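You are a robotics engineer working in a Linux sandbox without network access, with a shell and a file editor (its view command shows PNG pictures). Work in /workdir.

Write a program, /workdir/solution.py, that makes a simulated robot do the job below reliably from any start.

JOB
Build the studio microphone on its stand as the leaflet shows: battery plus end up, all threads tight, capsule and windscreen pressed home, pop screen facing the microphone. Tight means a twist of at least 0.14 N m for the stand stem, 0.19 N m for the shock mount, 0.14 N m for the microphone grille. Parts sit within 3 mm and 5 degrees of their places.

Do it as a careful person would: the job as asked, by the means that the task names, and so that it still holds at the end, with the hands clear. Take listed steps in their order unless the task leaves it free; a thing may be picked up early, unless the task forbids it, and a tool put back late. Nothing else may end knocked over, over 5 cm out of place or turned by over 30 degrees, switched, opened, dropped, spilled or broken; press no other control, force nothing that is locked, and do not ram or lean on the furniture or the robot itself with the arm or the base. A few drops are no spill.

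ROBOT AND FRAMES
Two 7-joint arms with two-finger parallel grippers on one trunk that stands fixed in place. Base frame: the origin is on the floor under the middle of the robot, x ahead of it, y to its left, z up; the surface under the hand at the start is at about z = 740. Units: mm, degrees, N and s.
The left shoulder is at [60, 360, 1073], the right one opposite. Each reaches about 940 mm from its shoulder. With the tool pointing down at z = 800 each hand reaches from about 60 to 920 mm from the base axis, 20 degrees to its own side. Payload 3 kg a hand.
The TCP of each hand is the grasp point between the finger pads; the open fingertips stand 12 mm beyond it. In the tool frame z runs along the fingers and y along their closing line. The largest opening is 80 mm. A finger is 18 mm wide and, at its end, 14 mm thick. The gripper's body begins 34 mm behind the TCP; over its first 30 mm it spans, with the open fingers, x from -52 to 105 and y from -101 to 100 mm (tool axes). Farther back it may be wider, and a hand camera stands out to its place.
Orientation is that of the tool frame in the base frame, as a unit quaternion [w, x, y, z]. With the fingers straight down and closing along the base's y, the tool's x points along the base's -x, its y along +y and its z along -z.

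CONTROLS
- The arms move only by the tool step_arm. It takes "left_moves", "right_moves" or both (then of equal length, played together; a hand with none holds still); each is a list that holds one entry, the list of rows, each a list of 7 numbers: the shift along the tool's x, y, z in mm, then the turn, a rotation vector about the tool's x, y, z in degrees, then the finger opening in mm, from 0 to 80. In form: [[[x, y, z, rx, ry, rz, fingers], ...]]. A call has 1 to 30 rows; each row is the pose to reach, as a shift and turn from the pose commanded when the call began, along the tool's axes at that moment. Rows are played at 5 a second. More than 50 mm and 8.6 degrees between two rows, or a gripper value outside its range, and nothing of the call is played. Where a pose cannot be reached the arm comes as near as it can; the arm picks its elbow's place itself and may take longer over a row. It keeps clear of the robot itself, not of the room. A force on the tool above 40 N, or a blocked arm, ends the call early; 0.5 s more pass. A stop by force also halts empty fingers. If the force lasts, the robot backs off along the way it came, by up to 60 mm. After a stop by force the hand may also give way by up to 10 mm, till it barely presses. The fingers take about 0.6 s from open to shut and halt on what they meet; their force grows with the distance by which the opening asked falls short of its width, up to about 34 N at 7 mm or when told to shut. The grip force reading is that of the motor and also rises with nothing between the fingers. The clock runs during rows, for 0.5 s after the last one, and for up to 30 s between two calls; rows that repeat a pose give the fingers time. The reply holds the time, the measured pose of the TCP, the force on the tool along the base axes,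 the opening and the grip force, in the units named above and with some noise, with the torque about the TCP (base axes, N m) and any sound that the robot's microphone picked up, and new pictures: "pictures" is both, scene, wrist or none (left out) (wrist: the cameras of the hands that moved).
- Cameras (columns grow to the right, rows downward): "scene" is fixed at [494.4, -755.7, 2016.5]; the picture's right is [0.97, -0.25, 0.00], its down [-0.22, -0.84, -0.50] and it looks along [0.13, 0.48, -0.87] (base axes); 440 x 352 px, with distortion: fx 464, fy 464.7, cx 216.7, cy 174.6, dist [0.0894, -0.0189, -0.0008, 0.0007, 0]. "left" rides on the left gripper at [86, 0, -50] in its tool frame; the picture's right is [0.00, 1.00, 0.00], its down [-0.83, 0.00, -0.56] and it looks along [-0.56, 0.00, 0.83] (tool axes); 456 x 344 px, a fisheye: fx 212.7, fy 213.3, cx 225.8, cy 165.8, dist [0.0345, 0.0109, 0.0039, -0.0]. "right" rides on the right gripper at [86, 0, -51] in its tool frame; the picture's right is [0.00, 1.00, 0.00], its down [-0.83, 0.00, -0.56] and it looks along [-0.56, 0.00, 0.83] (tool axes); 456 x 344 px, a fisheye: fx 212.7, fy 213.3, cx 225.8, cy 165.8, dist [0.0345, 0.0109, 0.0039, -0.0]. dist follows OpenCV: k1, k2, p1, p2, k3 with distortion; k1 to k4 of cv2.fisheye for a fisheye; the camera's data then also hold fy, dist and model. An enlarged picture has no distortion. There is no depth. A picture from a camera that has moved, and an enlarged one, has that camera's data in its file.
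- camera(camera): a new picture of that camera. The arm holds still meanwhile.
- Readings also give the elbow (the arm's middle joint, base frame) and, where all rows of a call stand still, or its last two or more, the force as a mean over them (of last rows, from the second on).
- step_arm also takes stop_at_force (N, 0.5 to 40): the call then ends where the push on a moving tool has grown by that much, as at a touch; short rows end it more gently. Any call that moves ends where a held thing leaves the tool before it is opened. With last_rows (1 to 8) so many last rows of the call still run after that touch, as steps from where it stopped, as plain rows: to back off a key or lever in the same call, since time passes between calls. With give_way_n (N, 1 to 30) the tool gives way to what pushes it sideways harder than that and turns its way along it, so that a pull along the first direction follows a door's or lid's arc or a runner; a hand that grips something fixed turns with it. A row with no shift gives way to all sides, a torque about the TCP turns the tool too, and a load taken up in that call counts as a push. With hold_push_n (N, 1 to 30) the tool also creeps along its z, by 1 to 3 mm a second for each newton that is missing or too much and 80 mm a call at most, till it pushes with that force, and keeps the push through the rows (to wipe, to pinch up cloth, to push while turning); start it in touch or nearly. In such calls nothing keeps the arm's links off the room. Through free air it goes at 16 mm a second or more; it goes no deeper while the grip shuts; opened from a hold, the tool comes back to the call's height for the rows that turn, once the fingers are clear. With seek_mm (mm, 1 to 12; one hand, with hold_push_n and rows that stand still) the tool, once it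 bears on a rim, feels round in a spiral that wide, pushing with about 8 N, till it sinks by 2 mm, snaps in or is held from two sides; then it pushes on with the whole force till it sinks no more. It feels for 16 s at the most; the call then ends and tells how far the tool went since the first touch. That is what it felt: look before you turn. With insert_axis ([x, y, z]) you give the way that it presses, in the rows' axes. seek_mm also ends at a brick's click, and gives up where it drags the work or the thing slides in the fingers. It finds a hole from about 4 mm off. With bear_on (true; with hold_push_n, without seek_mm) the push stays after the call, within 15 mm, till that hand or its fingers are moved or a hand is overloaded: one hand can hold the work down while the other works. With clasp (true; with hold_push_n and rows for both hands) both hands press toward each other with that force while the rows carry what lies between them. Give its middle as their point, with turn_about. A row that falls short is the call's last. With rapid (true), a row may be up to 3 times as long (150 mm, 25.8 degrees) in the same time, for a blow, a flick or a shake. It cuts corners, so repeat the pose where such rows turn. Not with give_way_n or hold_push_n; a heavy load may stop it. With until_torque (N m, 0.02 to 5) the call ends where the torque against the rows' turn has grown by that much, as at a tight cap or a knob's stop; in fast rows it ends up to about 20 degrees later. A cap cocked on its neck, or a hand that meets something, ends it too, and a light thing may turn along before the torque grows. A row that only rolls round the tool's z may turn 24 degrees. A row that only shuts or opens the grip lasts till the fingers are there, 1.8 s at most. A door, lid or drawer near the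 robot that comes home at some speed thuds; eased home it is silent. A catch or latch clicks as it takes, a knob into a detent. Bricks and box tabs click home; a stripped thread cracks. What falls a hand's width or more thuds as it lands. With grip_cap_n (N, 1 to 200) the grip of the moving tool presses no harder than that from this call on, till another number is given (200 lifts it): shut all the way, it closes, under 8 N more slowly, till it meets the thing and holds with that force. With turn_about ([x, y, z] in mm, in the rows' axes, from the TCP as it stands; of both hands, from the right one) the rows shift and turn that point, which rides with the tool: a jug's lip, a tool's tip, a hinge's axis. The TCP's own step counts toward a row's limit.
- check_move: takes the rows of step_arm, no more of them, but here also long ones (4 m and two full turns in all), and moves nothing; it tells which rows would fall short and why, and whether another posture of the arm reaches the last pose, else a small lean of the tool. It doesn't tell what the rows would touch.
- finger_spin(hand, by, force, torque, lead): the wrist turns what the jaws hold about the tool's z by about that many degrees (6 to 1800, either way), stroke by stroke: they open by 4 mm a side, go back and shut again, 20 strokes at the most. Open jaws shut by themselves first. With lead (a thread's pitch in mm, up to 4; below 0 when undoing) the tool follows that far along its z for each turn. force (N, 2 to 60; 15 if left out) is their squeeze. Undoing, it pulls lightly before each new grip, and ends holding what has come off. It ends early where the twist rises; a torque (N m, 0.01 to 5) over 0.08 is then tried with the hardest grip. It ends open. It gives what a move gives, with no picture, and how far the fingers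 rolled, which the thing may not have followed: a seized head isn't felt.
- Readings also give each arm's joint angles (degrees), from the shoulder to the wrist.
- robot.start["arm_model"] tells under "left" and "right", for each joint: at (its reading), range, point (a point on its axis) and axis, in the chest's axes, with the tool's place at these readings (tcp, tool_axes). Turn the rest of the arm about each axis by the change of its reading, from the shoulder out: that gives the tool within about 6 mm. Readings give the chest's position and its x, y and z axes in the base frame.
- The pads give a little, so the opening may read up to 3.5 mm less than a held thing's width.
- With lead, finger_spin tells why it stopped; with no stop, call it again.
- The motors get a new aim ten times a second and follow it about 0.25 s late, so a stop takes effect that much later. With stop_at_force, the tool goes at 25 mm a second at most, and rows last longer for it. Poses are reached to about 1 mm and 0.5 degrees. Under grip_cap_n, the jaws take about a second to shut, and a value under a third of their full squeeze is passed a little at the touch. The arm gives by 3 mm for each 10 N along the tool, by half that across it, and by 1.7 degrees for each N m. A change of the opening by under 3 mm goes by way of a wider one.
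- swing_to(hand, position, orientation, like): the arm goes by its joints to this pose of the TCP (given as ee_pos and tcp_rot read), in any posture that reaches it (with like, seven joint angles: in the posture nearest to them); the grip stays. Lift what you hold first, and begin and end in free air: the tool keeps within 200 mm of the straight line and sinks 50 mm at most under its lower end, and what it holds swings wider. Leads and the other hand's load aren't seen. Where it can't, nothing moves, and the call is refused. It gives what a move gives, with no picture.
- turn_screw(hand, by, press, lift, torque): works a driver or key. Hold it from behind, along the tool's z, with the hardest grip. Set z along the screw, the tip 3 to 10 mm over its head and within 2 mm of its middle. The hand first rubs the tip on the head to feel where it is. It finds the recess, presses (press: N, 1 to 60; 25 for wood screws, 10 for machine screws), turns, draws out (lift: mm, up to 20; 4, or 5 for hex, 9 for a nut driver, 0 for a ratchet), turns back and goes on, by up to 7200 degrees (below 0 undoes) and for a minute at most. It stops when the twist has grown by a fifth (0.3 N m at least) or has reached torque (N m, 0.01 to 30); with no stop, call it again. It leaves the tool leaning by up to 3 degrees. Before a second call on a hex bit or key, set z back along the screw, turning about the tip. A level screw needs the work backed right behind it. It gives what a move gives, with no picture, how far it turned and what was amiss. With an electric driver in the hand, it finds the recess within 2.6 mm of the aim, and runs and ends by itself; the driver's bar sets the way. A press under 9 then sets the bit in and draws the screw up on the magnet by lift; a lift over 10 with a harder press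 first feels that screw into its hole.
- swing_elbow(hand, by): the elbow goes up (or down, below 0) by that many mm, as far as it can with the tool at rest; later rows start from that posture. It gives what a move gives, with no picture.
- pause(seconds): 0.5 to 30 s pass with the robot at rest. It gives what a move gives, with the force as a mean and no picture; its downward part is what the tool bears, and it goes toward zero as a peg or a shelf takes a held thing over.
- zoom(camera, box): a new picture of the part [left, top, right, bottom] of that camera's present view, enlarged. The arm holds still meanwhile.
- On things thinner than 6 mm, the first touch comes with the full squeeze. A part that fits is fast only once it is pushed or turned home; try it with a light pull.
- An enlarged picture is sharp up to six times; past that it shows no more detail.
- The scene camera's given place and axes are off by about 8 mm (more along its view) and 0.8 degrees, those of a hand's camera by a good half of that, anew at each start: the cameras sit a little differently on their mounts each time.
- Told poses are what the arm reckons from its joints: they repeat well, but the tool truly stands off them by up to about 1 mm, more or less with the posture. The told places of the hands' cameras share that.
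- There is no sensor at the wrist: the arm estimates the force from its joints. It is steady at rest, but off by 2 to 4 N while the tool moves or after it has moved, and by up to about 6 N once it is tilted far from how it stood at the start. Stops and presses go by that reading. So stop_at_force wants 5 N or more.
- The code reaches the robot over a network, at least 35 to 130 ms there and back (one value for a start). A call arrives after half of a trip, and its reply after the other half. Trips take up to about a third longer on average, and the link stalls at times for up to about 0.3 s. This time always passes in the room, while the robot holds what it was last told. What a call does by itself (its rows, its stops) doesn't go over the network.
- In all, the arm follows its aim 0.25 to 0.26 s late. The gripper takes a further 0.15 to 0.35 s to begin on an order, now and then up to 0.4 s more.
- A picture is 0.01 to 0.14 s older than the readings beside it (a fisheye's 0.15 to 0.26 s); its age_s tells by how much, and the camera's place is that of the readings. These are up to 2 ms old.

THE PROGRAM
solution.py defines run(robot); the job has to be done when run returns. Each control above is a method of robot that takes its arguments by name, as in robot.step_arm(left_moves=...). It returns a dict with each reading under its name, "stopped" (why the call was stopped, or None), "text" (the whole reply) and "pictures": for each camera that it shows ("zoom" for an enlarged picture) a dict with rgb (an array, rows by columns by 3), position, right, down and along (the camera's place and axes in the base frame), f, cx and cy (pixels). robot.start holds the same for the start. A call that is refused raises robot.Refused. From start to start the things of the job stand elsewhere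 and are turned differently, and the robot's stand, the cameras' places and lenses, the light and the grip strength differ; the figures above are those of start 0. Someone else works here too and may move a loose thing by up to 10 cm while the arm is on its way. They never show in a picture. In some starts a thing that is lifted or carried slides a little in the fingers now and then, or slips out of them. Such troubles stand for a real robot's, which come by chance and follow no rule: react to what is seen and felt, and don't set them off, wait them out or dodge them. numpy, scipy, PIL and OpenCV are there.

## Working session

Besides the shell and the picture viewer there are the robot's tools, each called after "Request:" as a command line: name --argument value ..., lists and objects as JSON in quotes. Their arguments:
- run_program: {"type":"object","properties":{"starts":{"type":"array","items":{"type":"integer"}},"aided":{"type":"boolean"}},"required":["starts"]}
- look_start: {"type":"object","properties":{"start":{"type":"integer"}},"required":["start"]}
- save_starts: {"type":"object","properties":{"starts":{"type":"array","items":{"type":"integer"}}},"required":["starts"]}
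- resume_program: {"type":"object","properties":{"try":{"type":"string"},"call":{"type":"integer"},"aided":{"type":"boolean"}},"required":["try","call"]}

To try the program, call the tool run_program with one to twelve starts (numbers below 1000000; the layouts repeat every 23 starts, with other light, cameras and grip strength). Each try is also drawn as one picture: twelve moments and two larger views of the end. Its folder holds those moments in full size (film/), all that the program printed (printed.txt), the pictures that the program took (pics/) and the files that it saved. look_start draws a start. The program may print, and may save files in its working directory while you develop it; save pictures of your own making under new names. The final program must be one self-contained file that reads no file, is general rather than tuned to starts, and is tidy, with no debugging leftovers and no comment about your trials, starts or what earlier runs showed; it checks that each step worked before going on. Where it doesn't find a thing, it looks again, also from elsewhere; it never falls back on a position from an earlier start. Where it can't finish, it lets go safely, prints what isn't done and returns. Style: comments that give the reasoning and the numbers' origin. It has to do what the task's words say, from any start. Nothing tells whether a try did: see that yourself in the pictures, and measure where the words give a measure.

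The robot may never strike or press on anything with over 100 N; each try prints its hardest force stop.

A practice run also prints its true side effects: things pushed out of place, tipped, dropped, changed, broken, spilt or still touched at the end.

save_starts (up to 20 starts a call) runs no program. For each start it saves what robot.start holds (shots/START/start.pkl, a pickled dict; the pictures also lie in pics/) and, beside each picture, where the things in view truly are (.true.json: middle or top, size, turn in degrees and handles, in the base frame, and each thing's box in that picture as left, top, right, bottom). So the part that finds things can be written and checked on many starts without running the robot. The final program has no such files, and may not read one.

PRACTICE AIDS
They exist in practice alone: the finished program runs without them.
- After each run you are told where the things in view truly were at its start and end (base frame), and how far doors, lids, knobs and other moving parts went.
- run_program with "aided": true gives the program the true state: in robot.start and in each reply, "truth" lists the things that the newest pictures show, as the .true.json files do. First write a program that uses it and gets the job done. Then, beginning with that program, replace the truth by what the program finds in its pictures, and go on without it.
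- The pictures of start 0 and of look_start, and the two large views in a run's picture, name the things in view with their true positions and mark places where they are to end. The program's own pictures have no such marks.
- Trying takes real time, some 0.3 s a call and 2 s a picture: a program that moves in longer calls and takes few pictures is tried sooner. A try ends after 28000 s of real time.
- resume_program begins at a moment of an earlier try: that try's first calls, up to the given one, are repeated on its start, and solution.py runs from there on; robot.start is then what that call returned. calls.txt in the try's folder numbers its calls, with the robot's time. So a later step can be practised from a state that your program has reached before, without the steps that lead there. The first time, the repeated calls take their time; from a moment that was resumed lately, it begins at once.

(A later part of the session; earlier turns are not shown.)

```bash
cd /workdir; cat src/a_core.py src/b_vision.py
```

```text
"""Builds the studio microphone on its stand, in the leaflet's order.

Every part is known by its shape. It is found, and later measured, by laying the edges of that
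shape over enlarged pictures from the hands' cameras. One hand carries a part to its place while
the other one watches from the side. Units: mm, degrees, N, N m.
"""
import contextlib
import functools
import itertools
from collections import namedtuple

import cv2
import numpy as np
from scipy.spatial import cKDTree
from scipy.spatial.distance import cdist
from scipy.spatial.transform import Rotation

TABLE = 740.0                       # height of the table top, from the task
UP = np.array([0.0, 0.0, 1.0])


class Setback(Exception):
    """Something did not go as planned: look again, then try again."""


def rot(vector):
    """Rotation matrix of a rotation vector in degrees."""
    return cv2.Rodrigues(np.radians(np.asarray(vector, float)))[0]


def rotvec(matrix):
    return Rotation.from_matrix(matrix).as_rotvec(degrees=True)


def length(v):
    return np.linalg.norm(v, axis=-1)


def dot(u, v):
    return (u * v).sum(-1)


def unit(v):
    return v / np.maximum(length(v)[..., None], 1e-9)


def bearing(v):
    return np.degrees(np.arctan2(v[..., 1], v[..., 0]))


def wrap(angle, period=360.0):
    return (angle + period / 2) % period - period / 2


def level(yaw):
    """The level unit vector with this bearing."""
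    return np.array([np.cos(np.radians(yaw)), np.sin(np.radians(yaw)), 0 * yaw]).T


def grid(*lines):
    """All combinations of the values, one per row."""
    return np.stack(np.meshgrid(*lines), -1).reshape(-1, len(lines)).astype(float)


def thin(points, most):
    return points[::len(points) // most + 1]


# ---------------------------------------------------------------- shapes

class Lathe:
    """A turned shape, given by its outline as (radius, height) corners.

    Each corner is a circle that shows as an edge, except those listed in `smooth`.
    """
    rim_only = False

    def __init__(self, outline, at=(0, 0, 0), axes=np.eye(3), smooth=()):
        self.outline = np.array(outline, float)
        self.at, self.axes, self.smooth = np.array(at, float), axes, smooth

    def edges(self, eye):
        """Points and tangents of the circles, and of the flanks as seen from the eye."""
        eye = (eye - self.at) @ self.axes
        facing = np.arctan2(eye[1], eye[0])
        points, tangents = [], []
        for i, (r, z) in enumerate(self.outline):
            if r > 0 and i not in self.smooth:
                a = facing + np.linspace(0, 2 * np.pi, int(16 + 2.5 * r), endpoint=False)
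                points.append(np.c_[r * np.cos(a), r * np.sin(a), z + 0 * a])
                tangents.append(np.c_[-np.sin(a), np.cos(a), 0 * a])
        for (r0, z0), (r1, z1) in zip(self.outline[:-1], self.outline[1:]):
            if z1 - z0 < 1.5:
                continue
            # The line of sight grazes a cone where cos(angle) = radius at eye level / range.
            graze = (r0 + (r1 - r0) / (z1 - z0) * (eye[2] - z0)) / (length(eye[:2]) + 1e-6)
            if abs(graze) < 1:
                n = int((z1 - z0) / 1.5)
                for a in facing + np.arccos(graze) * np.array([-1, 1]):
                    out = np.array([np.cos(a), np.sin(a), 0])
                    foot, run = out * r0 + z0 * UP, out * (r1 - r0) + (z1 - z0) * UP
                    points.append(foot + run * (np.arange(n)[:, None] + 0.5) / n)
                    tangents.append(np.tile(unit(run), (n, 1)))
        return np.vstack(points) @ self.axes.T + self.at, np.vstack(tangents) @ self.axes.T

    def distance(self, points):
        """Distance to the surface, below zero inside."""
        q = (points - self.at) @ self.axes
        r, z = np.hypot(q[..., 0], q[..., 1]), q[..., 2]
        nearest, inside = np.full(r.shape, 1e3), np.zeros(r.shape, bool)
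        for (r0, z0), (r1, z1) in zip(self.outline, np.roll(self.outline, -1, 0)):
            dr, dz = r1 - r0, z1 - z0
            if r0 == r1 == 0 or dr == dz == 0:
                continue
            t = np.clip(((r - r0) * dr + (z - z0) * dz) / (dr * dr + dz * dz), 0, 1)
            nearest = np.minimum(nearest, np.hypot(r - r0 - t * dr, z - z0 - t * dz))
            if dz:
                inside ^= ((z0 > z) != (z1 > z)) & (r < r0 + (z - z0) * dr / dz)
        return np.where(inside, -nearest, nearest)

    def skin(self):
        """Points about 4 mm apart all over the surface."""
        rings = []
        for p, q in zip(self.outline, np.roll(self.outline, -1, 0)):
            for r, z in np.linspace(p, q, int(length(q - p) / 4) + 1, endpoint=False):
                a = np.linspace(0, 2 * np.pi, int(1.6 * r) + 1, endpoint=False)
                rings.append(np.c_[r * np.cos(a), r * np.sin(a), z + 0 * a])
        return np.vstack(rings) @ self.axes.T + self.at


class Block:
    """A box between two corners. With `corner`, its upright edges are rounded that much,
    and only its rim against the table is looked for."""

    def __init__(self, low, high, corner=0.0):
        low, high = np.minimum(low, high), np.maximum(low, high)
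        self.at, self.half = (low + high) / 2, (high - low) / 2
        self.corner, self.rim_only = corner, corner > 0

    def edges(self, eye):
        points, tangents = [], []
        for i in range(2 if self.corner else 3):
            j, k = (i + 1) % 3, (i + 2) % 3
            n = int(min(1.4 * self.half[i], 40))
            for u, v in itertools.product({-self.half[j], self.half[j]},
                                          {-self.half[k], self.half[k]}):
                line = np.zeros((n, 3))
                line[:, i] = np.linspace(-0.9, 0.9, n) * (self.half[i] - self.corner)
                line[:, j], line[:, k] = u, v
                points.append(line)
                tangents.append(np.tile(np.eye(3)[i], (n, 1)))
        return np.vstack(points) + self.at, np.vstack(tangents)

    def distance(self, points):
        q = np.abs(points - self.at) - self.half
        x, y, z = q[..., 0] + self.corner, q[..., 1] + self.corner, q[..., 2]
        flat = (np.hypot(np.maximum(x, 0), np.maximum(y, 0))
                + np.minimum(np.maximum(x, y), 0) - self.corner)
        return np.where((flat > 0) & (z > 0), np.hypot(flat, z), np.maximum(flat, z))

    def skin(self, spacing=6):
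        points = grid(*(np.linspace(-h, h, int(2 * h / spacing) + 2) for h in self.half)) + self.at
        return points[np.abs(self.distance(points)) < 2]


def square(half, z0, z1, x=0.0, y=0.0):
    return Block((x - half, y - half, z0), (x + half, y + half, z1))


class Thing:
    """Shapes that move as one. `pos` is the middle of its foot, `axes` its orientation.

    It looks the same when turned by `period` about its axis (0: by any angle). `tint` is its
    colour against the table's, as logarithms of brightness, red over blue, green over both.
    """
    leans = (0,)        # the angles from upright at which it rests on the table and looks different
    SIGHT_STEPS = np.array([0.6, 1, 1.6, 2.5, 4, 6, 9, 12, 16, 20, 25, 30, 36, 43, 50, 60, 75])

    def __init__(self, name, shapes, period=0, tint=None):
        self.name, self.shapes, self.period, self.tint = name, shapes, period, tint
        self.pos, self.axes = None, np.eye(3)
        self.last_seen = None           # where its middle was before it got lost
        self.own_skin = np.vstack([shape.skin() for shape in shapes])
        self.height = self.own_skin[:, 2].max()
        self.radius = length(self.own_skin[:, :2]).max()
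        self.size = length(self.own_skin - self.height / 2 * UP).max()

    def put(self, pos, axes=None):
        self.pos = np.array(pos, float)
        self.axes = self.axes if axes is None else axes

    def lose(self):
        if self.pos is not None:
            self.last_seen, self.pos = self.middle, None

    def point(self, height):
        return self.pos + height * self.axes[:, 2]

    @property
    def middle(self):
        return self.point(self.height / 2)

    @property
    def yaw(self):
        return bearing(self.axes[:, 1]) - 90

    @property
    def lean(self):
        return np.degrees(np.arccos(np.clip(self.axes[2, 2], -1, 1)))

    @property
    def propped(self):
        return np.abs(self.lean - np.array(self.leans)).min() > 3

    def skin(self):
        return self.own_skin @ self.axes.T + self.pos

    def own_distance(self, points):
        return np.min([shape.distance(points) for shape in self.shapes], axis=0)

    def distance(self, points):
        return self.own_distance((points - self.pos) @ self.axes)

    def hides(self, points, eye):
        """Which of the points this thing hides from the eye, or comes within 0.7 mm of hiding."""
        way = unit(eye - points)
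        along = ((self.middle - points) * way).sum(1)
        near = length(points + along[:, None] * way - self.middle) < self.size + 1
        hidden = np.zeros(len(points), bool)
        if near.any():
            steps = along[near, None] + np.arange(-self.size, self.size, 3.0)
            steps = np.clip(steps, 2.5, length(eye - points[near])[:, None] - 40)
            samples = points[near, None] + way[near, None] * steps[..., None]
            hidden[near] = (self.distance(samples) < 0.7).any(1)
        return hidden

    def edges(self, eye):
        """The edges that face the eye: points, tangents, and whether they are part of the
        silhouette, which shows even where the thing itself is all black."""
        eye = (eye - self.pos) @ self.axes
        found = []
        for shape in self.shapes:
            points, tangents = shape.edges(eye)
            sight = unit(eye - points)[:, None] * self.SIGHT_STEPS[:, None]
            clear = (self.own_distance(points[:, None] + sight) > -0.03).all(1)
            points, tangents, behind = points[clear], tangents[clear], (points[:, None] - sight)[clear]
            rim = (self.own_distance(behind) > -0.03).all(1)
            found.append(np.c_[points, tangents, rim][rim | (not shape.rim_only)])
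        found = np.vstack(found)
        return found[:, :3] @ self.axes.T + self.pos, found[:, 3:6] @ self.axes.T, found[:, 6]

    def rest(self, lean):
        """How it touches the table with its axis this far from upright: its pos from the spot
        under its middle, and its axes."""
        axes = rot([0, lean, 0])
        return np.array([-axes[0, 2] * self.height / 2, 0, -(self.own_skin @ axes[2]).min()]), axes


# ---------------------------------------------------------------- the kit
# All sizes were measured by fitting these shapes to close pictures from several sides.

STUD, SOCKET = (-25, 0), (50, 0)            # on the base, for the stem and the post
HOLDER, PEG = (6, 37.6, 9), (63.5, 7.5, 31)     # on the parts stand: feet of post and pop screen
LEAFLET_LEAN = 30

# Where the pads may take a part: its width there, the stretch of its axis with that width, TCP
# heights to try, the closing line's angle from the part's y, and how far the TCP stays back.
Grip = namedtuple("Grip", "width band heights phase back", defaults=(0, 0))
# The twist that the job asks for; the pitch; the TCP's height over the part's foot while
# turning; a squeeze with which the pads slip at some 0.3 N m.
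Thread = namedtuple("Thread", "twist pitch height squeeze")


class Part(Thing):
    """A part and its place: on `mate`, over the mate's point `at`.

    Heights of its foot over the mate's: `mouth` where it first meets the stand, `stop` where it
    comes to rest when pushed on, `seat` where it ends. It may be let go up to `slide` above its
    stop where the fingers can't follow it further. `squeeze` is the grip that it takes.
    """

    def __init__(self, name, shapes, tint, mate, mouth, seat, grips, period=0, at=(0, 0),
                 stop=None, slide=0, squeeze=40, thread=None, snaps=False, leans=(0, 90, 180)):
        super().__init__(name, shapes, period, tint)
        self.mate, self.at, self.mouth, self.seat, self.stop = mate, at, mouth, seat, stop or seat
        self.grips, self.slide, self.squeeze = grips, slide, squeeze
        self.thread, self.snaps, self.leans = thread, snaps, leans
        self.fallen = False             # whether it may have come to rest any way up

    def place(self, height):
        """Its pos and axes on the mate, at this height."""
        return self.mate.pos + self.mate.axes @ [*self.at, height], self.mate.axes

    @property
    def level(self):
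        """How high its foot is over the mate's."""
        return self.pos[2] - self.mate.pos[2]

    @property
    def skew(self):
        """By how much it is turned from the nearest way that it may face."""
        return wrap(self.yaw - self.mate.yaw, self.period) if self.period else 0.0

    def is_on(self):
        """Whether it is down on its mate, well within the job's 3 mm and 5 degrees."""
        return (length((self.pos - self.place(0)[0])[:2]) < 3 and abs(self.skew) < 3.5
                and self.seat - 3 < self.level < self.stop + 2.5)


def make_kit():
    """The base, the parts stand, the leaflet, and the parts in the leaflet's order."""
    base = Thing("base", period=360, tint=(-0.8, 0, 0), shapes=[
        Block((-84.6, -59.7, 0), (84.6, 59.7, 14.8), corner=32),
        Lathe([(0, 16), (16, 16), (14, 20), (4.9, 20), (4.9, 30), (4, 31.8), (0, 31.8)],
              at=(*STUD, 0), smooth=(4,)),
        square(8.4, 16, 40, *SOCKET), square(6.5, 40, 40, *SOCKET)])
    stand = Thing("parts stand", period=360, tint=(-0.1, 0.3, 0.04), shapes=[
        Block((-79.5, -67, 0.5), (79.5, 67, 8.3), corner=1),
        Lathe([(15.5, 9), (19, 9), (19, 29.5), (15.5, 29.5)], at=(-56, 38, 0)),
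        Lathe([(7.7, 9), (11.2, 9), (11.2, 23), (7.7, 23)], at=(-57, -44, 0)),
        Lathe([(7.7, 9), (11.2, 9), (11.2, 17), (7.7, 17)], at=(3.5, -43, 0)),
        square(8.6, 9, 33, *HOLDER[:2]), square(5, 9, 49, *PEG[:2])])
    leaflet = Thing("leaflet", [Block((0, -210, 0), (0, 210, 303))])
    stem = Part(
        "stem", [Lathe([(0, 0), (11, 0), (11, 14), (11, 38.6), (9.8, 39.7), (4.9, 39.7),
                        (4.9, 48.5), (4, 49), (4, 50.6), (0, 50.6)], smooth=(3, 6, 7))],
        tint=(-0.3, 0, 0), mate=base, at=STUD, mouth=31.8, stop=25, seat=20,
        grips=[Grip(22, (0, 38), (30,))], thread=Thread(0.14, 1.5, 30, 28))
    mount = Part(
        "shock mount",
        [Lathe([(0, 0), (12, 0), (12, 12), (19, 12), (19, 49.8), (16.7, 49.8), (15.4, 48.4),
                (15.4, 17), (0, 17)], smooth=(2, 3, 7)),
         Lathe([(24.9, 16), (28.9, 16), (28.9, 20.4), (24.9, 20.4)]),
         Lathe([(24.9, 42), (28.9, 42), (28.9, 46.5), (24.9, 46.5)])],
        tint=(-1.4, 0, -0.03), mate=stem, mouth=50.6, stop=44.7, seat=39.7,
        grips=[Grip(57.8, (39, 49), (44,)), Grip(57.8, (13, 23), ())],
        thread=Thread(0.19, 1.5, 46, 12), leans=(0, 43, 90, 180))
    body = Part(
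        "body", [Lathe([(0, 0), (14.9, 0.5), (14.9, 96.9), (11.9, 96.9), (11.9, 114), (11.2, 115),
                        (8.5, 115), (7.5, 113.8), (7.5, 55), (0, 55)], smooth=(8,))],
< truncated lines 341-460 >
... :3] / (means[..., 3:] + 1e-6) - self.hand.table_tint - tint
        allowed = [0.45, 0.16, 0.09] + np.array([0, 0.25, 0.15]) * length(tint[1:])
        return np.exp(-0.5 * ((miss / allowed) ** 2).sum(-1)) * (means[..., 3] > 0.4)

    def gradients(self):
        """The picture's gradients by their doubled angle, so that it doesn't matter which side is
        darker. They saturate at a few grey levels: a faint outline counts like a strong one."""
        gx, gy = (cv2.Sobel(self.image, -1, *d) / 8 for d in ((1, 0), (0, 1)))
        power = (gx * gx + gy * gy).sum(2)
        field = np.dstack([(gx * gx - gy * gy).sum(2), 2 * (gx * gy).sum(2)])
        return field / (power + 6 + 3 * np.median(power))[..., None]

    @functools.lru_cache(32)
    def field(self, blur):
        return cv2.GaussianBlur(self.gradients, (0, 0), blur)

    def edge_strength(self, pixels, across, blur):
        """How well the picture has edges at these pixels that lie square to `across`: -1 to 1."""
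        field = sample(self.field(1.3 ** max(-2, round(np.log(blur + 1e-3) / np.log(1.3)))), pixels)
        nx, ny = across[..., 0], across[..., 1]
        return field[..., 0] * (nx * nx - ny * ny) + field[..., 1] * 2 * nx * ny

    def normals(self, points, tangents):
        pixels = self.pixels(points)
        along = unit(self.pixels(points + 0.1 * tangents) - pixels)
        return pixels, along[..., ::-1] * [-1, 1]

    def nearest_edges(self, pixels, across, reach):
        """For each pixel: how far along `across` the best edge lies, and its worth, 0 to 1."""
        steps = np.arange(-reach - 1, reach + 1.1, 0.5)
        line = pixels[:, None] + across[:, None] * steps[:, None]
        aside = 1.5 * across[:, None, ::-1] * [-1, 1]
        profile = sum(sample(self.image, line + k * aside, cv2.INTER_CUBIC) for k in (-1, 0, 1)) / 3
        slope, steps = length(profile[:, 2:] - profile[:, :-2]), steps[2:-2]
        left, middle, right = slope[:, :-2], slope[:, 1:-1], slope[:, 2:]
        merit = middle * np.exp(-(steps / reach) ** 2) * ((middle > left) & (middle >= right))
        best = np.arange(len(pixels)), merit.argmax(1)
        left, middle, right = left[best], middle[best], right[best]
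        bend = np.minimum(left + right - 2 * middle, -1e-6)
        offset = steps[best[1]] + 0.25 * np.clip((left - right) / bend, -1, 1)
        return offset, np.where(merit[best] > 0, middle ** 2 / (middle ** 2 + 40), 0)

    def visible_edges(self, things, others):
        """The things' edges that are in the picture and behind nothing else: points, tangents,
        and how surely they show."""
        found = []
        for thing in things:
            points, tangents, rim = thing.edges(self.eye)
            keep = self.shows(points)
            for other in [*others, *self.grippers]:
                if other is not thing and other.pos is not None and keep.any():
                    keep[keep] = ~other.hides(points[keep], self.eye)
            found.append(np.c_[points, tangents, 0.3 + 0.7 * rim][keep])
        found = np.vstack(found)
        return found[:, :3], found[:, 3:6], found[:, 6]


class Slack:
    """How far things that move as one may be from where they are thought to be: standard
    deviations of a shift along, and a turn about, three axes through a pivot."""

    def __init__(self, things, shift, turn=(0, 0, 0), axes=np.eye(3), pivot=None):
        self.things, self.axes = things, axes
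        self.sigma = np.maximum(np.array([*shift, *turn], float), 1e-3)
        self.pivot = things[0].pos.copy() if pivot is None else pivot
        self.poses = [(thing.pos.copy(), thing.axes.copy()) for thing in things]
        self.change = np.zeros(6)

    def motion(self, changes):
        """The rigid motions of these changes, as turns and offsets."""
        turns = Rotation.from_rotvec(changes[..., 3:] @ self.axes.T, degrees=True).as_matrix()
        return turns, self.pivot + changes[..., :3] @ self.axes.T - turns @ self.pivot

    def apply(self, change):
        self.change = change
        turn, offset = self.motion(change)
        for thing, (pos, axes) in zip(self.things, self.poses):
            thing.put(turn @ pos + offset, turn @ axes)

    def undo(self):
        self.apply(np.zeros(6))


def sweep(views, slack, others):
    """Tries a grid of poses over 2.5 deviations, then finer ones round the best, and moves the
    things to where most of their edges lie on edges of the pictures."""
    slack.undo()
    edges = [view.visible_edges(slack.things, others) for view in views]
    # A turn counts by how far it moves the farthest point.
    local = (np.vstack([thing.skin() for thing in slack.things]) - slack.pivot) @ slack.axes
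    lever = [np.radians(np.hypot(local[:, i - 1], local[:, i - 2]).max()) for i in range(3)]
    mm_per_unit = np.array([1, 1, 1, *lever])
    span, step = 2.5 * slack.sigma * mm_per_unit, 0.4
    while True:
        while np.prod(2 * (span // step) + 1) > 4000:
            step *= 1.1
        lines = [np.arange(-(s // step), s // step + 1) * step for s in span]
        changes = slack.change + grid(*lines) / mm_per_unit
        turns, offsets = slack.motion(changes)
        turns, score = turns.swapaxes(1, 2), np.full(len(changes), 1e-3)
        for view, (points, tangents, sure) in zip(views, edges):
            if len(points):
                pixels, across = view.normals(thin(points, 150) @ turns + offsets[:, None],
                                              thin(tangents, 150) @ turns)
                blur = 0.5 * step * view.scale(points.mean(0))
                score += view.edge_strength(pixels, across, blur) @ thin(sure, 150)
        slack.apply(changes[np.argmax(score * np.exp(-0.02 * ((changes / slack.sigma) ** 2).sum(1)))])
        if step < 0.6:
            return
        span, step = np.minimum(span, 1.1 * step), step / 2.5


def settle(views, slacks, others, view_slack=None, calibrate=None, reaches=(1.2, 0.7, 0.4, 0.3)):
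    """Least-squares fit of things' edges to the pictures' edges, searched ever more narrowly
    (`reaches`, in mm). `view_slack` lets each view shift, since the arms' reckoning is off by
    up to 1 mm; `calibrate` is a hand whose camera's mounting is fitted as well.

    Returns, for each slack, its support: the share of visible edges that the pictures bear out.
    """
    view_slack = view_slack or [0.0] * len(views)
    # The task gives the mounting's error as some 4 mm and 0.5 degrees.
    sigma = np.concatenate([s.sigma for s in slacks] + [[max(v, 1e-3)] * 3 for v in view_slack]
                           + [[4, 4, 4, 0.5, 0.5, 0.5]])
    origin = np.concatenate([np.zeros(6 * len(slacks)), *(v.shift for v in views), np.zeros(6)])
    origin, first_view = origin * (not calibrate), 6 * len(slacks)
    for reach in reaches:
        rows, misses, worths, shares = [], [], [], []
        for (i, slack), (j, view) in itertools.product(enumerate(slacks), enumerate(views)):
            points, tangents, sure = view.visible_edges(slack.things, others)
            if not len(points):
                continue
            pixels, across = view.normals(points, tangents)
            scale = view.scale(points.mean(0))
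            miss, worth = view.nearest_edges(pixels, across, max(2.0, round(reach * scale)))
            # How each miss changes as its point moves, and so with each unknown.
            g = np.stack([((view.pixels(points + 0.01 * e) - pixels) * across).sum(1) / 0.01
                          for e in np.eye(3)], 1)
            row = np.zeros((len(points), len(sigma)))
            pivot = slack.pivot + slack.axes @ slack.change[:3]
            row[:, 6 * i:6 * i + 6] = np.c_[g @ slack.axes,
                                            np.radians(np.cross(points - pivot, g)) @ slack.axes]
            row[:, first_view + 3 * j:first_view + 3 * j + 3] = -g
            if view.hand is calibrate:
                row[:, -6:] = -np.c_[g @ view.axes,
                                     np.radians(np.cross(points - view.eye, g)) @ view.axes]
            # Misses are counted in units of their expected size: half a pixel of blur, and
            # 0.1 mm for the facets that the round parts really have.
            noise = np.hypot(0.5, 0.1 * scale)
            rows.append(row / noise)
            misses.append(miss / noise)
            worths.append(worth)
            shares.append(np.outer(sure, np.arange(len(slacks)) == i))
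        if not rows:
            return np.zeros(len(slacks))
        rows, misses, worths, shares = map(np.concatenate, (rows, misses, worths, shares))
        state = np.concatenate([s.change for s in slacks] + [v.shift for v in views]
                               + [calibrate.mount if calibrate else np.zeros(6)])
        step = np.zeros(len(sigma))
        for width in np.geomspace(max(1.5, 5 * reach), 1.5, 5):
            # Neighbouring points err alike, so eight of them count as one.
            weight = worths / (1 + ((misses - rows @ step) / width) ** 2) ** 2 / 8
            step = np.linalg.solve(rows.T @ (rows * weight[:, None]) + np.diag(sigma ** -2.0),
                                   rows.T @ (weight * misses) - (state - origin) / sigma ** 2)
        state += step
        for i, slack in enumerate(slacks):
            slack.apply(state[6 * i:6 * i + 6])
        for j, view in enumerate(views):
            view.shift = state[first_view + 3 * j:first_view + 3 * j + 3]
        if calibrate:
            calibrate.mount = state[-6:]
    borne_out = np.minimum(1, 2 * worths) * (np.abs(misses - rows @ step) < 2)
    return borne_out @ shares / np.maximum(shares.sum(0), 15)


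def register(view, things, others, doubt=3.0):
    """Shifts a view so that it agrees with where the things are known to be."""
    slack = Slack(things, (doubt, doubt, doubt / 2))
    sweep([view], slack, others)
    view.shift = view.shift - slack.change[:3]
    slack.undo()


def resting_slack(thing, shift, turn):
    """The slack of a thing at rest. One that is propped up may tip about its lowest point."""
    if not 3 < thing.lean < 177:
        return Slack([thing], (shift, shift, 0.4), (0, 0, turn if thing.period else 0))
    frame, skin, pivot = rot(thing.yaw * UP), thing.skin(), thing.middle
    if not thing.propped:
        return Slack([thing], (shift, shift, 0.4), (0, 0.6, turn), frame, pivot)
    lowest = skin[skin[:, 2] < skin[:, 2].min() + 1].mean(0)
    return Slack([thing], (shift, shift, 1), (0, 3.5, turn), frame, lowest)


def greener_at_foot(view, battery):
    """The battery's ends differ little in outline, but the wrapper is white at the plus end."""
    axis, sight = battery.axes[:, 2], view.eye - battery.middle
    flank = battery.radius * unit(sight - sight @ axis * axis)
    ends = np.array([[battery.point(end + k) + flank for k in range(8)] for end in (4, 39)])
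    foot, top = sample(view.tints, view.pixels(ends))[..., 2].mean(1)
    return foot - top


def confirm(views, thing, others, shift=2.0, turn=2.0):
    """Fits a resting thing near where it is thought to be, in the three views that have it
    nearest their middle. Returns the support, lessened where the colour is wrong."""
    views = sorted((view for view in views if view.shows(thing.middle)),
                   key=lambda view: length(view.pixels(thing.middle) - view.centre))[:3]
    if not views:
        return 0.0
    slack = resting_slack(thing, shift, turn)
    sweep(views[:1], slack, others)
    for view in views[1:]:
        register(view, [thing], others, 1.5)
    support, = settle(views, [slack], others, [0.0] + [1.0] * (len(views) - 1))
    colour = max(view.tint_match(thin(thing.skin(), 60), thing.tint) for view in views)
    if thing.name == "battery" and sum(greener_at_foot(view, thing) for view in views) < 0:
        support /= 2
    for view in views:
        view.shift = np.zeros(3)
    return support * min(1.0, 0.5 + colour)


def search(views, thing, others, spots, lean, overlap=0.05):
    """Tries the thing on all spots and in all directions, resting at this lean: first by its
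    colour, then by its outline. A share `overlap` of it may be inside other things.
    Returns the likeliest pose as (support, pos, axes)."""
    offset, tipped = thing.rest(lean)
    turn = 7.5 if thing.size > 60 else 12
    seen = [view.shows(spots + (offset + tipped[:, 2] * thing.height / 2) * UP) for view in views]

    # The outline hardly changes within a tile of 90 mm, or within some 10 degrees of view.
    @functools.cache
    def outline(direction):
        thing.put(np.zeros(3), np.eye(3))
        return [thin(a, 90) for a in thing.edges(400 * unit(np.array(direction) + 1e-3))[:2]]

    tiles, found = (spots[:, :2] // 90) @ [1000, 1], []
    for yaw in np.arange(0, 360 if lean % 180 else thing.period or 1, turn):
        axes, feet = rot(yaw * UP) @ tipped, spots + rot(yaw * UP) @ offset
        colour = np.zeros((len(views), len(spots)))
        for view, shown, match in zip(views, seen, colour):
            match[shown] = view.tint_match(feet[shown, None] + thin(thing.own_skin, 24) @ axes.T,
                                           thing.tint)
        likely = colour.max(0) > 0.4
        for tile in np.unique(tiles[likely]):
            these = likely & (tiles == tile)
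            middle, score = feet[these].mean(0), np.zeros((len(views) + 1, these.sum()))
            for i in np.flatnonzero(colour[:, these].max(1) > 0.2):
                view = views[i]
                direction = tuple(np.round(6 * unit((view.eye - middle) @ axes)))
                points, tangents = (a @ axes.T for a in outline(direction))
                strength = view.edge_strength(view.pixels(points + feet[these, None]),
                                              view.normals(points + middle, tangents)[1],
                                              max(1.5, thing.size / 30) * view.scale(middle))
                score[i] = strength.mean(1) * colour[i, these] ** 0.3
            score = np.sort(score, 0)[-2:].sum(0)
            found.append((score.max(), feet[these][score.argmax()], axes))
    found.sort(key=lambda f: -f[0])
    fits = [(0.0, None, np.eye(3))]
    for score, pos, axes in found[:8]:
        if score < 0.6 * found[0][0] and max(fit[0] for fit in fits) > 0.6:
            break
        thing.put(pos, axes)
        support = confirm(views, thing, others, max(2.0, thing.size / 25), turn / 3)
        # Two things can't be in the same place, and one that is propped up touches another.
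        gaps = np.min([np.full(len(thing.own_skin), 99)] + [
            other.distance(thing.skin()) for other in others
            if other is not thing and other.pos is not None], axis=0)
        if (gaps < -2.5).mean() < overlap and (gaps.min() < 5 or not thing.propped):
            fits.append((support, thing.pos, thing.axes))
    thing.pos = None
    return max(fits, key=lambda f: f[0])
```

```bash
cd /workdir; sed -n 335,405p src/a_core.py; sed -n 1,62p src/b_vision.py; cat src/c_hand.py
```

```text
        tint=(-1.4, 0, -0.03), mate=stem, mouth=50.6, stop=44.7, seat=39.7,
        grips=[Grip(57.8, (39, 49), (44,)), Grip(57.8, (13, 23), ())],
        thread=Thread(0.19, 1.5, 46, 12), leans=(0, 43, 90, 180))
    body = Part(
        "body", [Lathe([(0, 0), (14.9, 0.5), (14.9, 96.9), (11.9, 96.9), (11.9, 114), (11.2, 115),
                        (8.5, 115), (7.5, 113.8), (7.5, 55), (0, 55)], smooth=(8,))],
        tint=(-0.7, 0, 0), mate=mount, mouth=49.8, seat=17.6,
        grips=[Grip(29.8, (0, 96), (88, 70))])
    cube = Part(
        "name cube", [square(25, 0, 30), Lathe([(15.6, 30)])], period=90,
        tint=(-0.5, -0.6, 0.27), mate=body, mouth=115, seat=32.2, slide=26,
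        grips=[Grip(50, (0, 30), (30, 22, 15))], leans=(0, 90))
    # The cap with the nub, the plus end, is the top; the wrapper's white band starts at 36.
    battery = Part(
        "battery", [Lathe([(0, 0), (7.1, 0.5), (7.1, 36.2), (7.1, 48.9), (2.4, 48.9), (2.4, 50.3),
                           (0, 50.3)], smooth=(4,))],
        tint=(-0.6, 0, 0.17), mate=body, mouth=115, seat=55.7, slide=32,
        grips=[Grip(14.2, (0, 49), (49, 44))])
    ring = Part(
        "ring", [Lathe([(12.4, 0), (16.95, 0.4), (16.95, 8.5), (16.4, 9), (13.4, 9), (12.4, 8)],
                       smooth=(2,))],
        tint=(-0.4, 0.75, -0.04), mate=body, mouth=115, seat=97.4, squeeze=12,
        grips=[Grip(33.9, (0, 9), (13.5, 16))], leans=(0, 90))
    capsule = Part(
        "capsule", [Lathe([(0, 0), (7.1, 0), (7.1, 8), (11.6, 8), (11.6, 28), (10, 32), (0, 32)],
                          smooth=(2, 4))],
        tint=(-0.55, 0.65, 0.17), mate=body, mouth=115, seat=107.1, snaps=True,
        grips=[Grip(23.2, (8, 28), (24,))])
    grille = Part(
        "grille", [Lathe([(0, 0), (16.6, 0), (16.6, 10), (21.05, 14.5), (21.05, 42), (17.9, 48.3),
                          (10, 49.6), (0, 50)], smooth=(2, 6))],
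        tint=(-0.5, 0, 0), mate=body, mouth=139.1, stop=110.7, seat=107.3,
        grips=[Grip(42.1, (15, 42), (40, 34))], thread=Thread(0.14, 1.0, 42, 17))
    windscreen = Part(
        "windscreen", [Lathe([(0, 0), (28.4, 0.5), (28.4, 37.3), (26.6, 45), (20, 50.5),
                              (10, 53.5), (0, 54)], smooth=(3, 4, 5))],
        tint=(-0.7, 1.0, -0.48), mate=grille, mouth=50, seat=13.7, squeeze=15, snaps=True,
        grips=[Grip(56.8, (0, 38), (38, 32))])
    post = Part(
        "post", [square(4.95, 0, 139.5)], period=90,
        tint=(-0.9, 0.08, 0), mate=base, at=SOCKET, mouth=40, seat=16,
        grips=[Grip(9.9, (0, 139), (120, 95))], leans=(90,))
    # The disc's normal is the screen's x. It is taken by the rim, or by the sleeve if it lies flat.
    screen = Part(
        "pop screen",
        [square(8.35, 0, 26.5),
         Lathe([(0, -1), (34.8, -1), (34.8, -3.8), (39.7, -3.8), (39.7, 3.8), (34.8, 3.8),
                (34.8, 1), (0, 1)], at=(0, 0, 65.5), axes=rot([0, 90, 0]), smooth=(1, 6))],
        period=180, tint=(-1.0, 0, 0), mate=post, mouth=139.5, seat=122,
        grips=[Grip(7.6, None, (65.5,), phase=90, back=35), Grip(7.6, None, (101,), phase=90),
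               Grip(16.7, (0, 26), (9,))], leans=(0, 93))
    return base, stand, leaflet, [stem, mount, body, cube, battery, ring, capsule, grille,
                                  windscreen, post, screen]


@functools.cache
def gripper_shapes(opening):
    """The hand in its tool frame, fingers last: sizes from the task, and from pictures of it."""
    shapes = [Block((-22, -104, -110), (22, 104, -34)),     # body
              Block((-46, -46, -210), (46, 46, -95)),       # wrist
              Block((-33, -90, -150), (33, 90, -75)),       # flange and handle
              Block((-53, -18, -80), (-22, 18, -43)),       # block at the back
              Block((68, -15, -80), (106, 15, -36)),        # camera
              Block((22, -8, -98), (75, 8, -60))]           # its stalk
    for side in (-1, 1):
        inner = side * opening / 2
        shapes += [Block((-9, inner, -7), (9, inner + side * 14.5, 12)),
                   Block((-10.5, inner + side * 8, -34), (10.5, inner + side * 26, -7))]
    return shapes


# ---------------------------------------------------------------- measuring in pictures

def sample(image, pixels, how=cv2.INTER_LINEAR):
    """The image's values at an array of pixels; zero outside."""
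    flat = pixels.reshape(-1, 2).astype(np.float32)
    rows = np.resize(flat, (len(flat) // 1024 + 1, 1024, 2))
    values = cv2.remap(image, rows, None, how).reshape(rows.size // 2, -1)
    return values[:len(flat)].reshape(*pixels.shape[:-1], image.shape[2])


class View:
    """An enlarged picture of a hand's camera, with that camera's corrected place."""

    def __init__(self, picture, hand, grippers):
        self.hand, self.grippers, self.rgb = hand, grippers, picture["rgb"]
        self.f, self.centre = picture["f"], np.array([picture["cx"], picture["cy"]])
        self.told_eye = np.array(picture["position"], float)
        self.told_axes = np.array([picture[k] for k in ("right", "down", "along")]).T
        self.shift = np.zeros(3)        # by how much this arm's reckoning is off here
        self.image = cv2.GaussianBlur(self.rgb.astype(np.float32), (0, 0), 0.8)
        # Three channels of tint, and a fourth that is 1. All are 0 on the hand's own fingers.
        self.tints = cv2.transform(np.log(self.image + 8), np.array(
            [[1 / 3, 1 / 3, 1 / 3, 0], [1, 0, -1, 0], [-0.5, 1, -0.5, 0], [0, 0, 0, 1]]))
        for finger in grippers[0].shapes[6:]:
            corners = self.pixels(finger.skin(40) @ grippers[0].axes.T + grippers[0].pos)
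            cv2.fillConvexPoly(self.tints, cv2.convexHull(corners.astype(np.int32)), (0, 0, 0, 0))

    @property
    def eye(self):
        return self.told_eye + self.told_axes @ self.hand.mount[:3] + self.shift

    @property
    def axes(self):
        return self.told_axes @ rot(self.hand.mount[3:])

    def pixels(self, points):
        q = (points - self.eye) @ self.axes
        return q[..., :2] / np.maximum(q[..., 2:], 1.0) * self.f + self.centre

    def inside(self, pixels):
        return ((pixels > 4) & (pixels < np.array(self.rgb.shape[1::-1]) - 5)).all(-1)

    def shows(self, points):
        return self.inside(self.pixels(points))

    def scale(self, point):
        """Pixels per mm at this point."""
        return self.f / max((point - self.eye) @ self.axes[:, 2], 1.0)

    def tint_match(self, points, tint):
        """How well the mean colour over each set of points fits the tint: 0 to 1.

        Brightness counts little, since it changes with shadow and shine."""
        means = sample(self.tints, self.pixels(points)).mean(-2)
        miss = means[..., :3] / (means[..., 3:] + 1e-6) - self.hand.table_tint - tint
        allowed = [0.45, 0.16, 0.09] + np.array([0, 0.25, 0.15]) * length(tint[1:])
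        return np.exp(-0.5 * ((miss / allowed) ** 2).sum(-1)) * (means[..., 3] > 0.4)

    def gradients(self):
        """The picture's gradients by their doubled angle, so that it doesn't matter which side is
        darker. They saturate at a few grey levels: a faint outline counts like a strong one."""
# ---------------------------------------------------------------- the hands

CAMERA_AT = np.array([86.0, 0.0, -50.0])    # in the tool frame, from the task
CAMERA_PITCH = 56.0                         # it looks this far below level with the tool upright
# From the robot's arm model: the links, the way from the TCP back to the wrist's last bend,
# and that bend's offset from the tool's axis.
UPPER_ARM, FOREARM, TOOL_LENGTH, WRIST_OFFSET = 326.6, 392.8, 207.0, 88.0


def attitude(yaw, tilt):
    """Tool axes with the closing line level: the camera looks along the bearing `yaw`, and the
    fingers lean that way by `tilt` from straight down (below 0 they lean back at the camera)."""
    return rot(yaw * UP) @ rot([0, -tilt, 0]) * [-1, 1, -1]


def backed(pose, back, up=0.0):
    """The pose drawn back along the fingers, and raised."""
    return pose + [*(up * UP - back * attitude(*pose[3:])[:, 2]), 0, 0]


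class Hand:
    """One arm. A pose is five numbers: the TCP's x, y, z, then yaw and tilt."""

    def __init__(self, robot, side):
        self.robot, self.side = robot, side
        self.outward = 1 if side == "left" else -1
        self.shoulder = np.add(robot.start["chest position"],
                               robot.start["arm_model"][side]["point"][0])
        self.mount = np.zeros(6)        # correction of the camera's told place and axes
        self.table_tint = self.held = self.other = self.rest_joints = None
        self.troubles = []              # poses that it failed to get to
        self.snapped = False            # whether a part was heard to snap home
        self.read(robot.start)
        self.grip = min(self.width, 80.0)
        start = robot.start["pictures"][side]
        self.lens = start["f"], np.array([start["cx"], start["cy"]]), start["dist"][0]
        self.picture_size = np.array(start["rgb"].shape[1::-1])
        self.camera_axes = self.axes.T @ np.array([start[k] for k in ("right", "down", "along")]).T

    def pose_of(self, pos, axes):
        """The pose with these axes, or many at once. Its yaw is the one within the range of the
        last joint, which goes 209 degrees inward from the arm's own direction and 119 outward."""
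        yaw, middle = bearing(axes[..., 1]) - 90, bearing(pos - self.shoulder) - 45 * self.outward
        tilt = np.degrees(np.arctan2(dot(axes[..., 2], level(yaw)), -axes[..., 2, 2]))
        return np.array([*pos.T, middle + wrap(yaw - middle), tilt]).T

    def posture(self, poses):
        """The arm with its elbow up at each of these poses: how awkward that is (inf: out of
        reach), where its wrist and elbow are, and how far the wrist is bent."""
        tcp, yaw, tilt = poses[:, :3], poses[:, 3], np.radians(poses[:, 4:])
        x = -np.cos(tilt) * level(yaw) - np.sin(tilt) * UP
        z = np.sin(tilt) * level(yaw) - np.cos(tilt) * UP
        flange, elbow = tcp - TOOL_LENGTH * z, self.shoulder + 200 * UP
        for _ in range(3):
            offset = unit(elbow - flange - dot(elbow - flange, z)[:, None] * z)
            wrist = flange + WRIST_OFFSET * offset
            span, way = length(wrist - self.shoulder), unit(wrist - self.shoulder)
            along = np.minimum((span ** 2 + UPPER_ARM ** 2 - FOREARM ** 2) / (2 * span), UPPER_ARM)
            elbow = (self.shoulder + along[:, None] * way
                     + np.sqrt(UPPER_ARM ** 2 - along ** 2)[:, None] * unit(UP - way[:, 2:] * way))
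        bend = np.degrees(np.arctan2(dot(elbow - wrist, offset), dot(wrist - elbow, z)))
        turn = (yaw - bearing(tcp - self.shoulder)) * self.outward
        roll = np.degrees(np.arctan2(dot(np.cross(x, offset), z), dot(x, offset))) * self.outward
        roll = turn + wrap(roll - turn)
        cost = (np.abs(poses[:, 4]) / 2 + np.abs(roll) / 10
                + np.maximum(span - 705, 0) + np.maximum(30 - bend, 0))
        cost[(span > UPPER_ARM + FOREARM - 2) | (np.abs(roll + 45) > 152) | (bend < 0)] = np.inf
        return cost, wrist, elbow, bend

    def balls(self, pose):
        """Balls that cover the wrist and the forearm, each as x, y, z and radius."""
        _, (wrist,), (elbow,), (bend,) = self.posture(pose[None])
        z = attitude(*pose[3:])[:, 2]
        flange = pose[:3] - TOOL_LENGTH * z
        offset = unit(wrist - flange)
        side, balls = np.cross(offset, z), [(*(pose[:3] - back * z), 52) for back in (165, 245)]
        # The forearm bulges out beside the wrist, on the right with either arm. The robot
        # avoids a straight wrist by rolling it to either side.
        for way, bulge in ((offset, side), (side, -offset), (-side, offset))[:3 if bend < 25 else 1]:
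            wrist = flange + WRIST_OFFSET * way
            arm = elbow - wrist
            balls += [(*wrist, 60), (*(wrist + 80 * bulge), 52), (*(wrist + 80 * bulge + arm / 4), 38),
                      *((*(wrist + share * arm), 65) for share in (0.5, 0.75, 1))]
        return np.array(balls)

    def read(self, reply):
        self.reply = reply
        self.pos = np.array(reply[self.side + "_ee_pos"], float)
        self.axes = Rotation.from_quat(np.roll(reply[self.side + "_tcp_rot"], -1)).as_matrix()
        self.pose = self.pose_of(self.pos, self.axes)
        self.width = reply[self.side + "_width"]
        self.joints = reply[self.side + "_joint angles"]
        self.twist = reply[self.side + "_torque"][2]
        if self.held:
            self.held.put(self.pos + self.axes @ self.held_at, self.axes @ self.held_axes)

    def hold(self, thing):
        """From now on the thing rides with the tool, as it stands now."""
        self.held = thing
        self.held_at = (thing.pos - self.pos) @ self.axes
        self.held_axes = self.axes.T @ thing.axes

    def call(self, control, **arguments):
        reply = getattr(self.robot, control)(**arguments)
        for hand in (self, self.other):
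            hand.read(reply)
        self.snapped |= "snap" in reply["text"]
        if self.held and self.width < self.held_width - 4:
            lost, self.held = self.held, None
            lost.lose()
            lost.fallen = True
            raise Setback(f"the {lost.name} slipped out of the fingers")
        return reply

    def step(self, rows, **options):
        """Plays rows of shifts and turns with the present grip. Returns why it was stopped."""
        rows = [[float(v) for v in (*row, self.grip)] for row in rows]
        return self.call("step_arm", **{self.side + "_moves": [rows]}, **options)["stopped"]

    def rows(self, poses):
        return [(*(pose[:3] - self.pos) @ self.axes, *rotvec(self.axes.T @ attitude(*pose[3:])))
                for pose in poses]

    def move(self, *poses, step=35.0, rest=0, **options):
        """Goes in straight lines through the poses, `step` mm a row, and rests some rows.
        Returns why it was stopped."""
        path = [self.pose]
        for pose in poses:
            way = pose - path[-1]
            count = max(length(way[:3]) / step, length(way[3:]) / 7.5)
            path += list(np.linspace(path[-1], pose, int(count) + 2)[1:])
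        path = path[1:] + path[-1:] * rest
        for first in range(0, len(path), 30):
            stopped = self.step(self.rows(path[first:first + 30]), **options)
            if stopped:
                return stopped
        return None

    def go(self, *poses, within=1.5, **options):
        """A move through free air, which has to arrive."""
        for path in (poses, poses[-1:]):
            stopped = self.move(*path, rest=1, **options)
            if stopped:
                self.troubles.append(poses[-1])
                raise Setback(f"the {self.side} hand was stopped: {stopped}")
            if length((self.pose - poses[-1]) * [1, 1, 1, 0.7, 0.7]) < within:
                return
        if length(self.pose - poses[-1]) > 2 * within:
            self.troubles.append(poses[-1])
            raise Setback(f"the {self.side} hand falls short of its goal")

    def slide_in(self, pose, way):
        """Brings the open fingers round something, going the last `way` along them, gently."""
        self.go(backed(pose, way), within=6)
        if self.move(pose, step=5, rest=1, stop_at_force=10):
            self.troubles.append(pose)
            raise Setback(f"the {self.side} hand met something")
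        if length(self.pose - pose) > 1:
            self.go(pose)

    def roll_to(self, yaw, step, pitch=0.0, **options):
        """Turns the upright hand about its own axis, following a thread of this pitch.
        Returns why it was stopped."""
        angle = self.pose[3] - yaw
        angles = np.linspace(0, angle, int(abs(angle) / step) + 2)[1:]
        return self.step([(0, 0, a * pitch / 360, 0, 0, a) for a in angles], **options)

    def straighten(self):
        """At the rest pose: takes the elbow back to where it first was there. It drifts aside
        in strongly tilted moves, and `posture` would no longer hold."""
        self.rest_joints = self.rest_joints or self.joints
        if np.abs(np.subtract(self.joints, self.rest_joints)).max() > 10:
            self.call("swing_to", hand=self.side, position=self.reply[self.side + "_ee_pos"],
                      orientation=self.reply[self.side + "_tcp_rot"], like=self.rest_joints)

    def fingers(self, opening, **options):
        self.grip = float(np.clip(opening, 0, 80))
        self.step([np.zeros(6)], **options)

    def close(self, width, squeeze):
        """Shuts the fingers on something this wide; the pads give by up to 3.5 mm."""
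        self.fingers(0, grip_cap_n=squeeze)
        self.held_width = self.width
        if not width - 4.5 < self.width < width + 3:
            raise Setback(f"the fingers shut to {self.width} mm, not {width}")

    def gripper(self):
        thing = Thing("gripper", gripper_shapes(round(self.width)))
        thing.put(self.pos, self.axes)
        return thing

    def zoom(self, point, radius):
        """An enlarged picture of what lies within `radius` of the point."""
        f, centre, k1 = self.lens
        q = ((point - self.pos) @ self.axes - CAMERA_AT) @ self.camera_axes
        angle = np.arctan2(length(q[:2]), q[2])
        middle = centre + f * angle * (1 + k1 * angle ** 2) * unit(q[:2])
        # Six times is all the detail that there is; past 130 pixels the corners stretch badly.
        half = np.clip(f * np.arctan(radius / length(q)), self.picture_size[0] / 12, 130)
        middle = np.clip(middle, half, self.picture_size - half)
        box = [float(v) for v in (*(middle - half), *(middle + half))]
        picture = self.robot.zoom(camera=self.side, box=box)["pictures"]["zoom"]
        return View(picture, self, [self.gripper(), self.other.gripper()])
```

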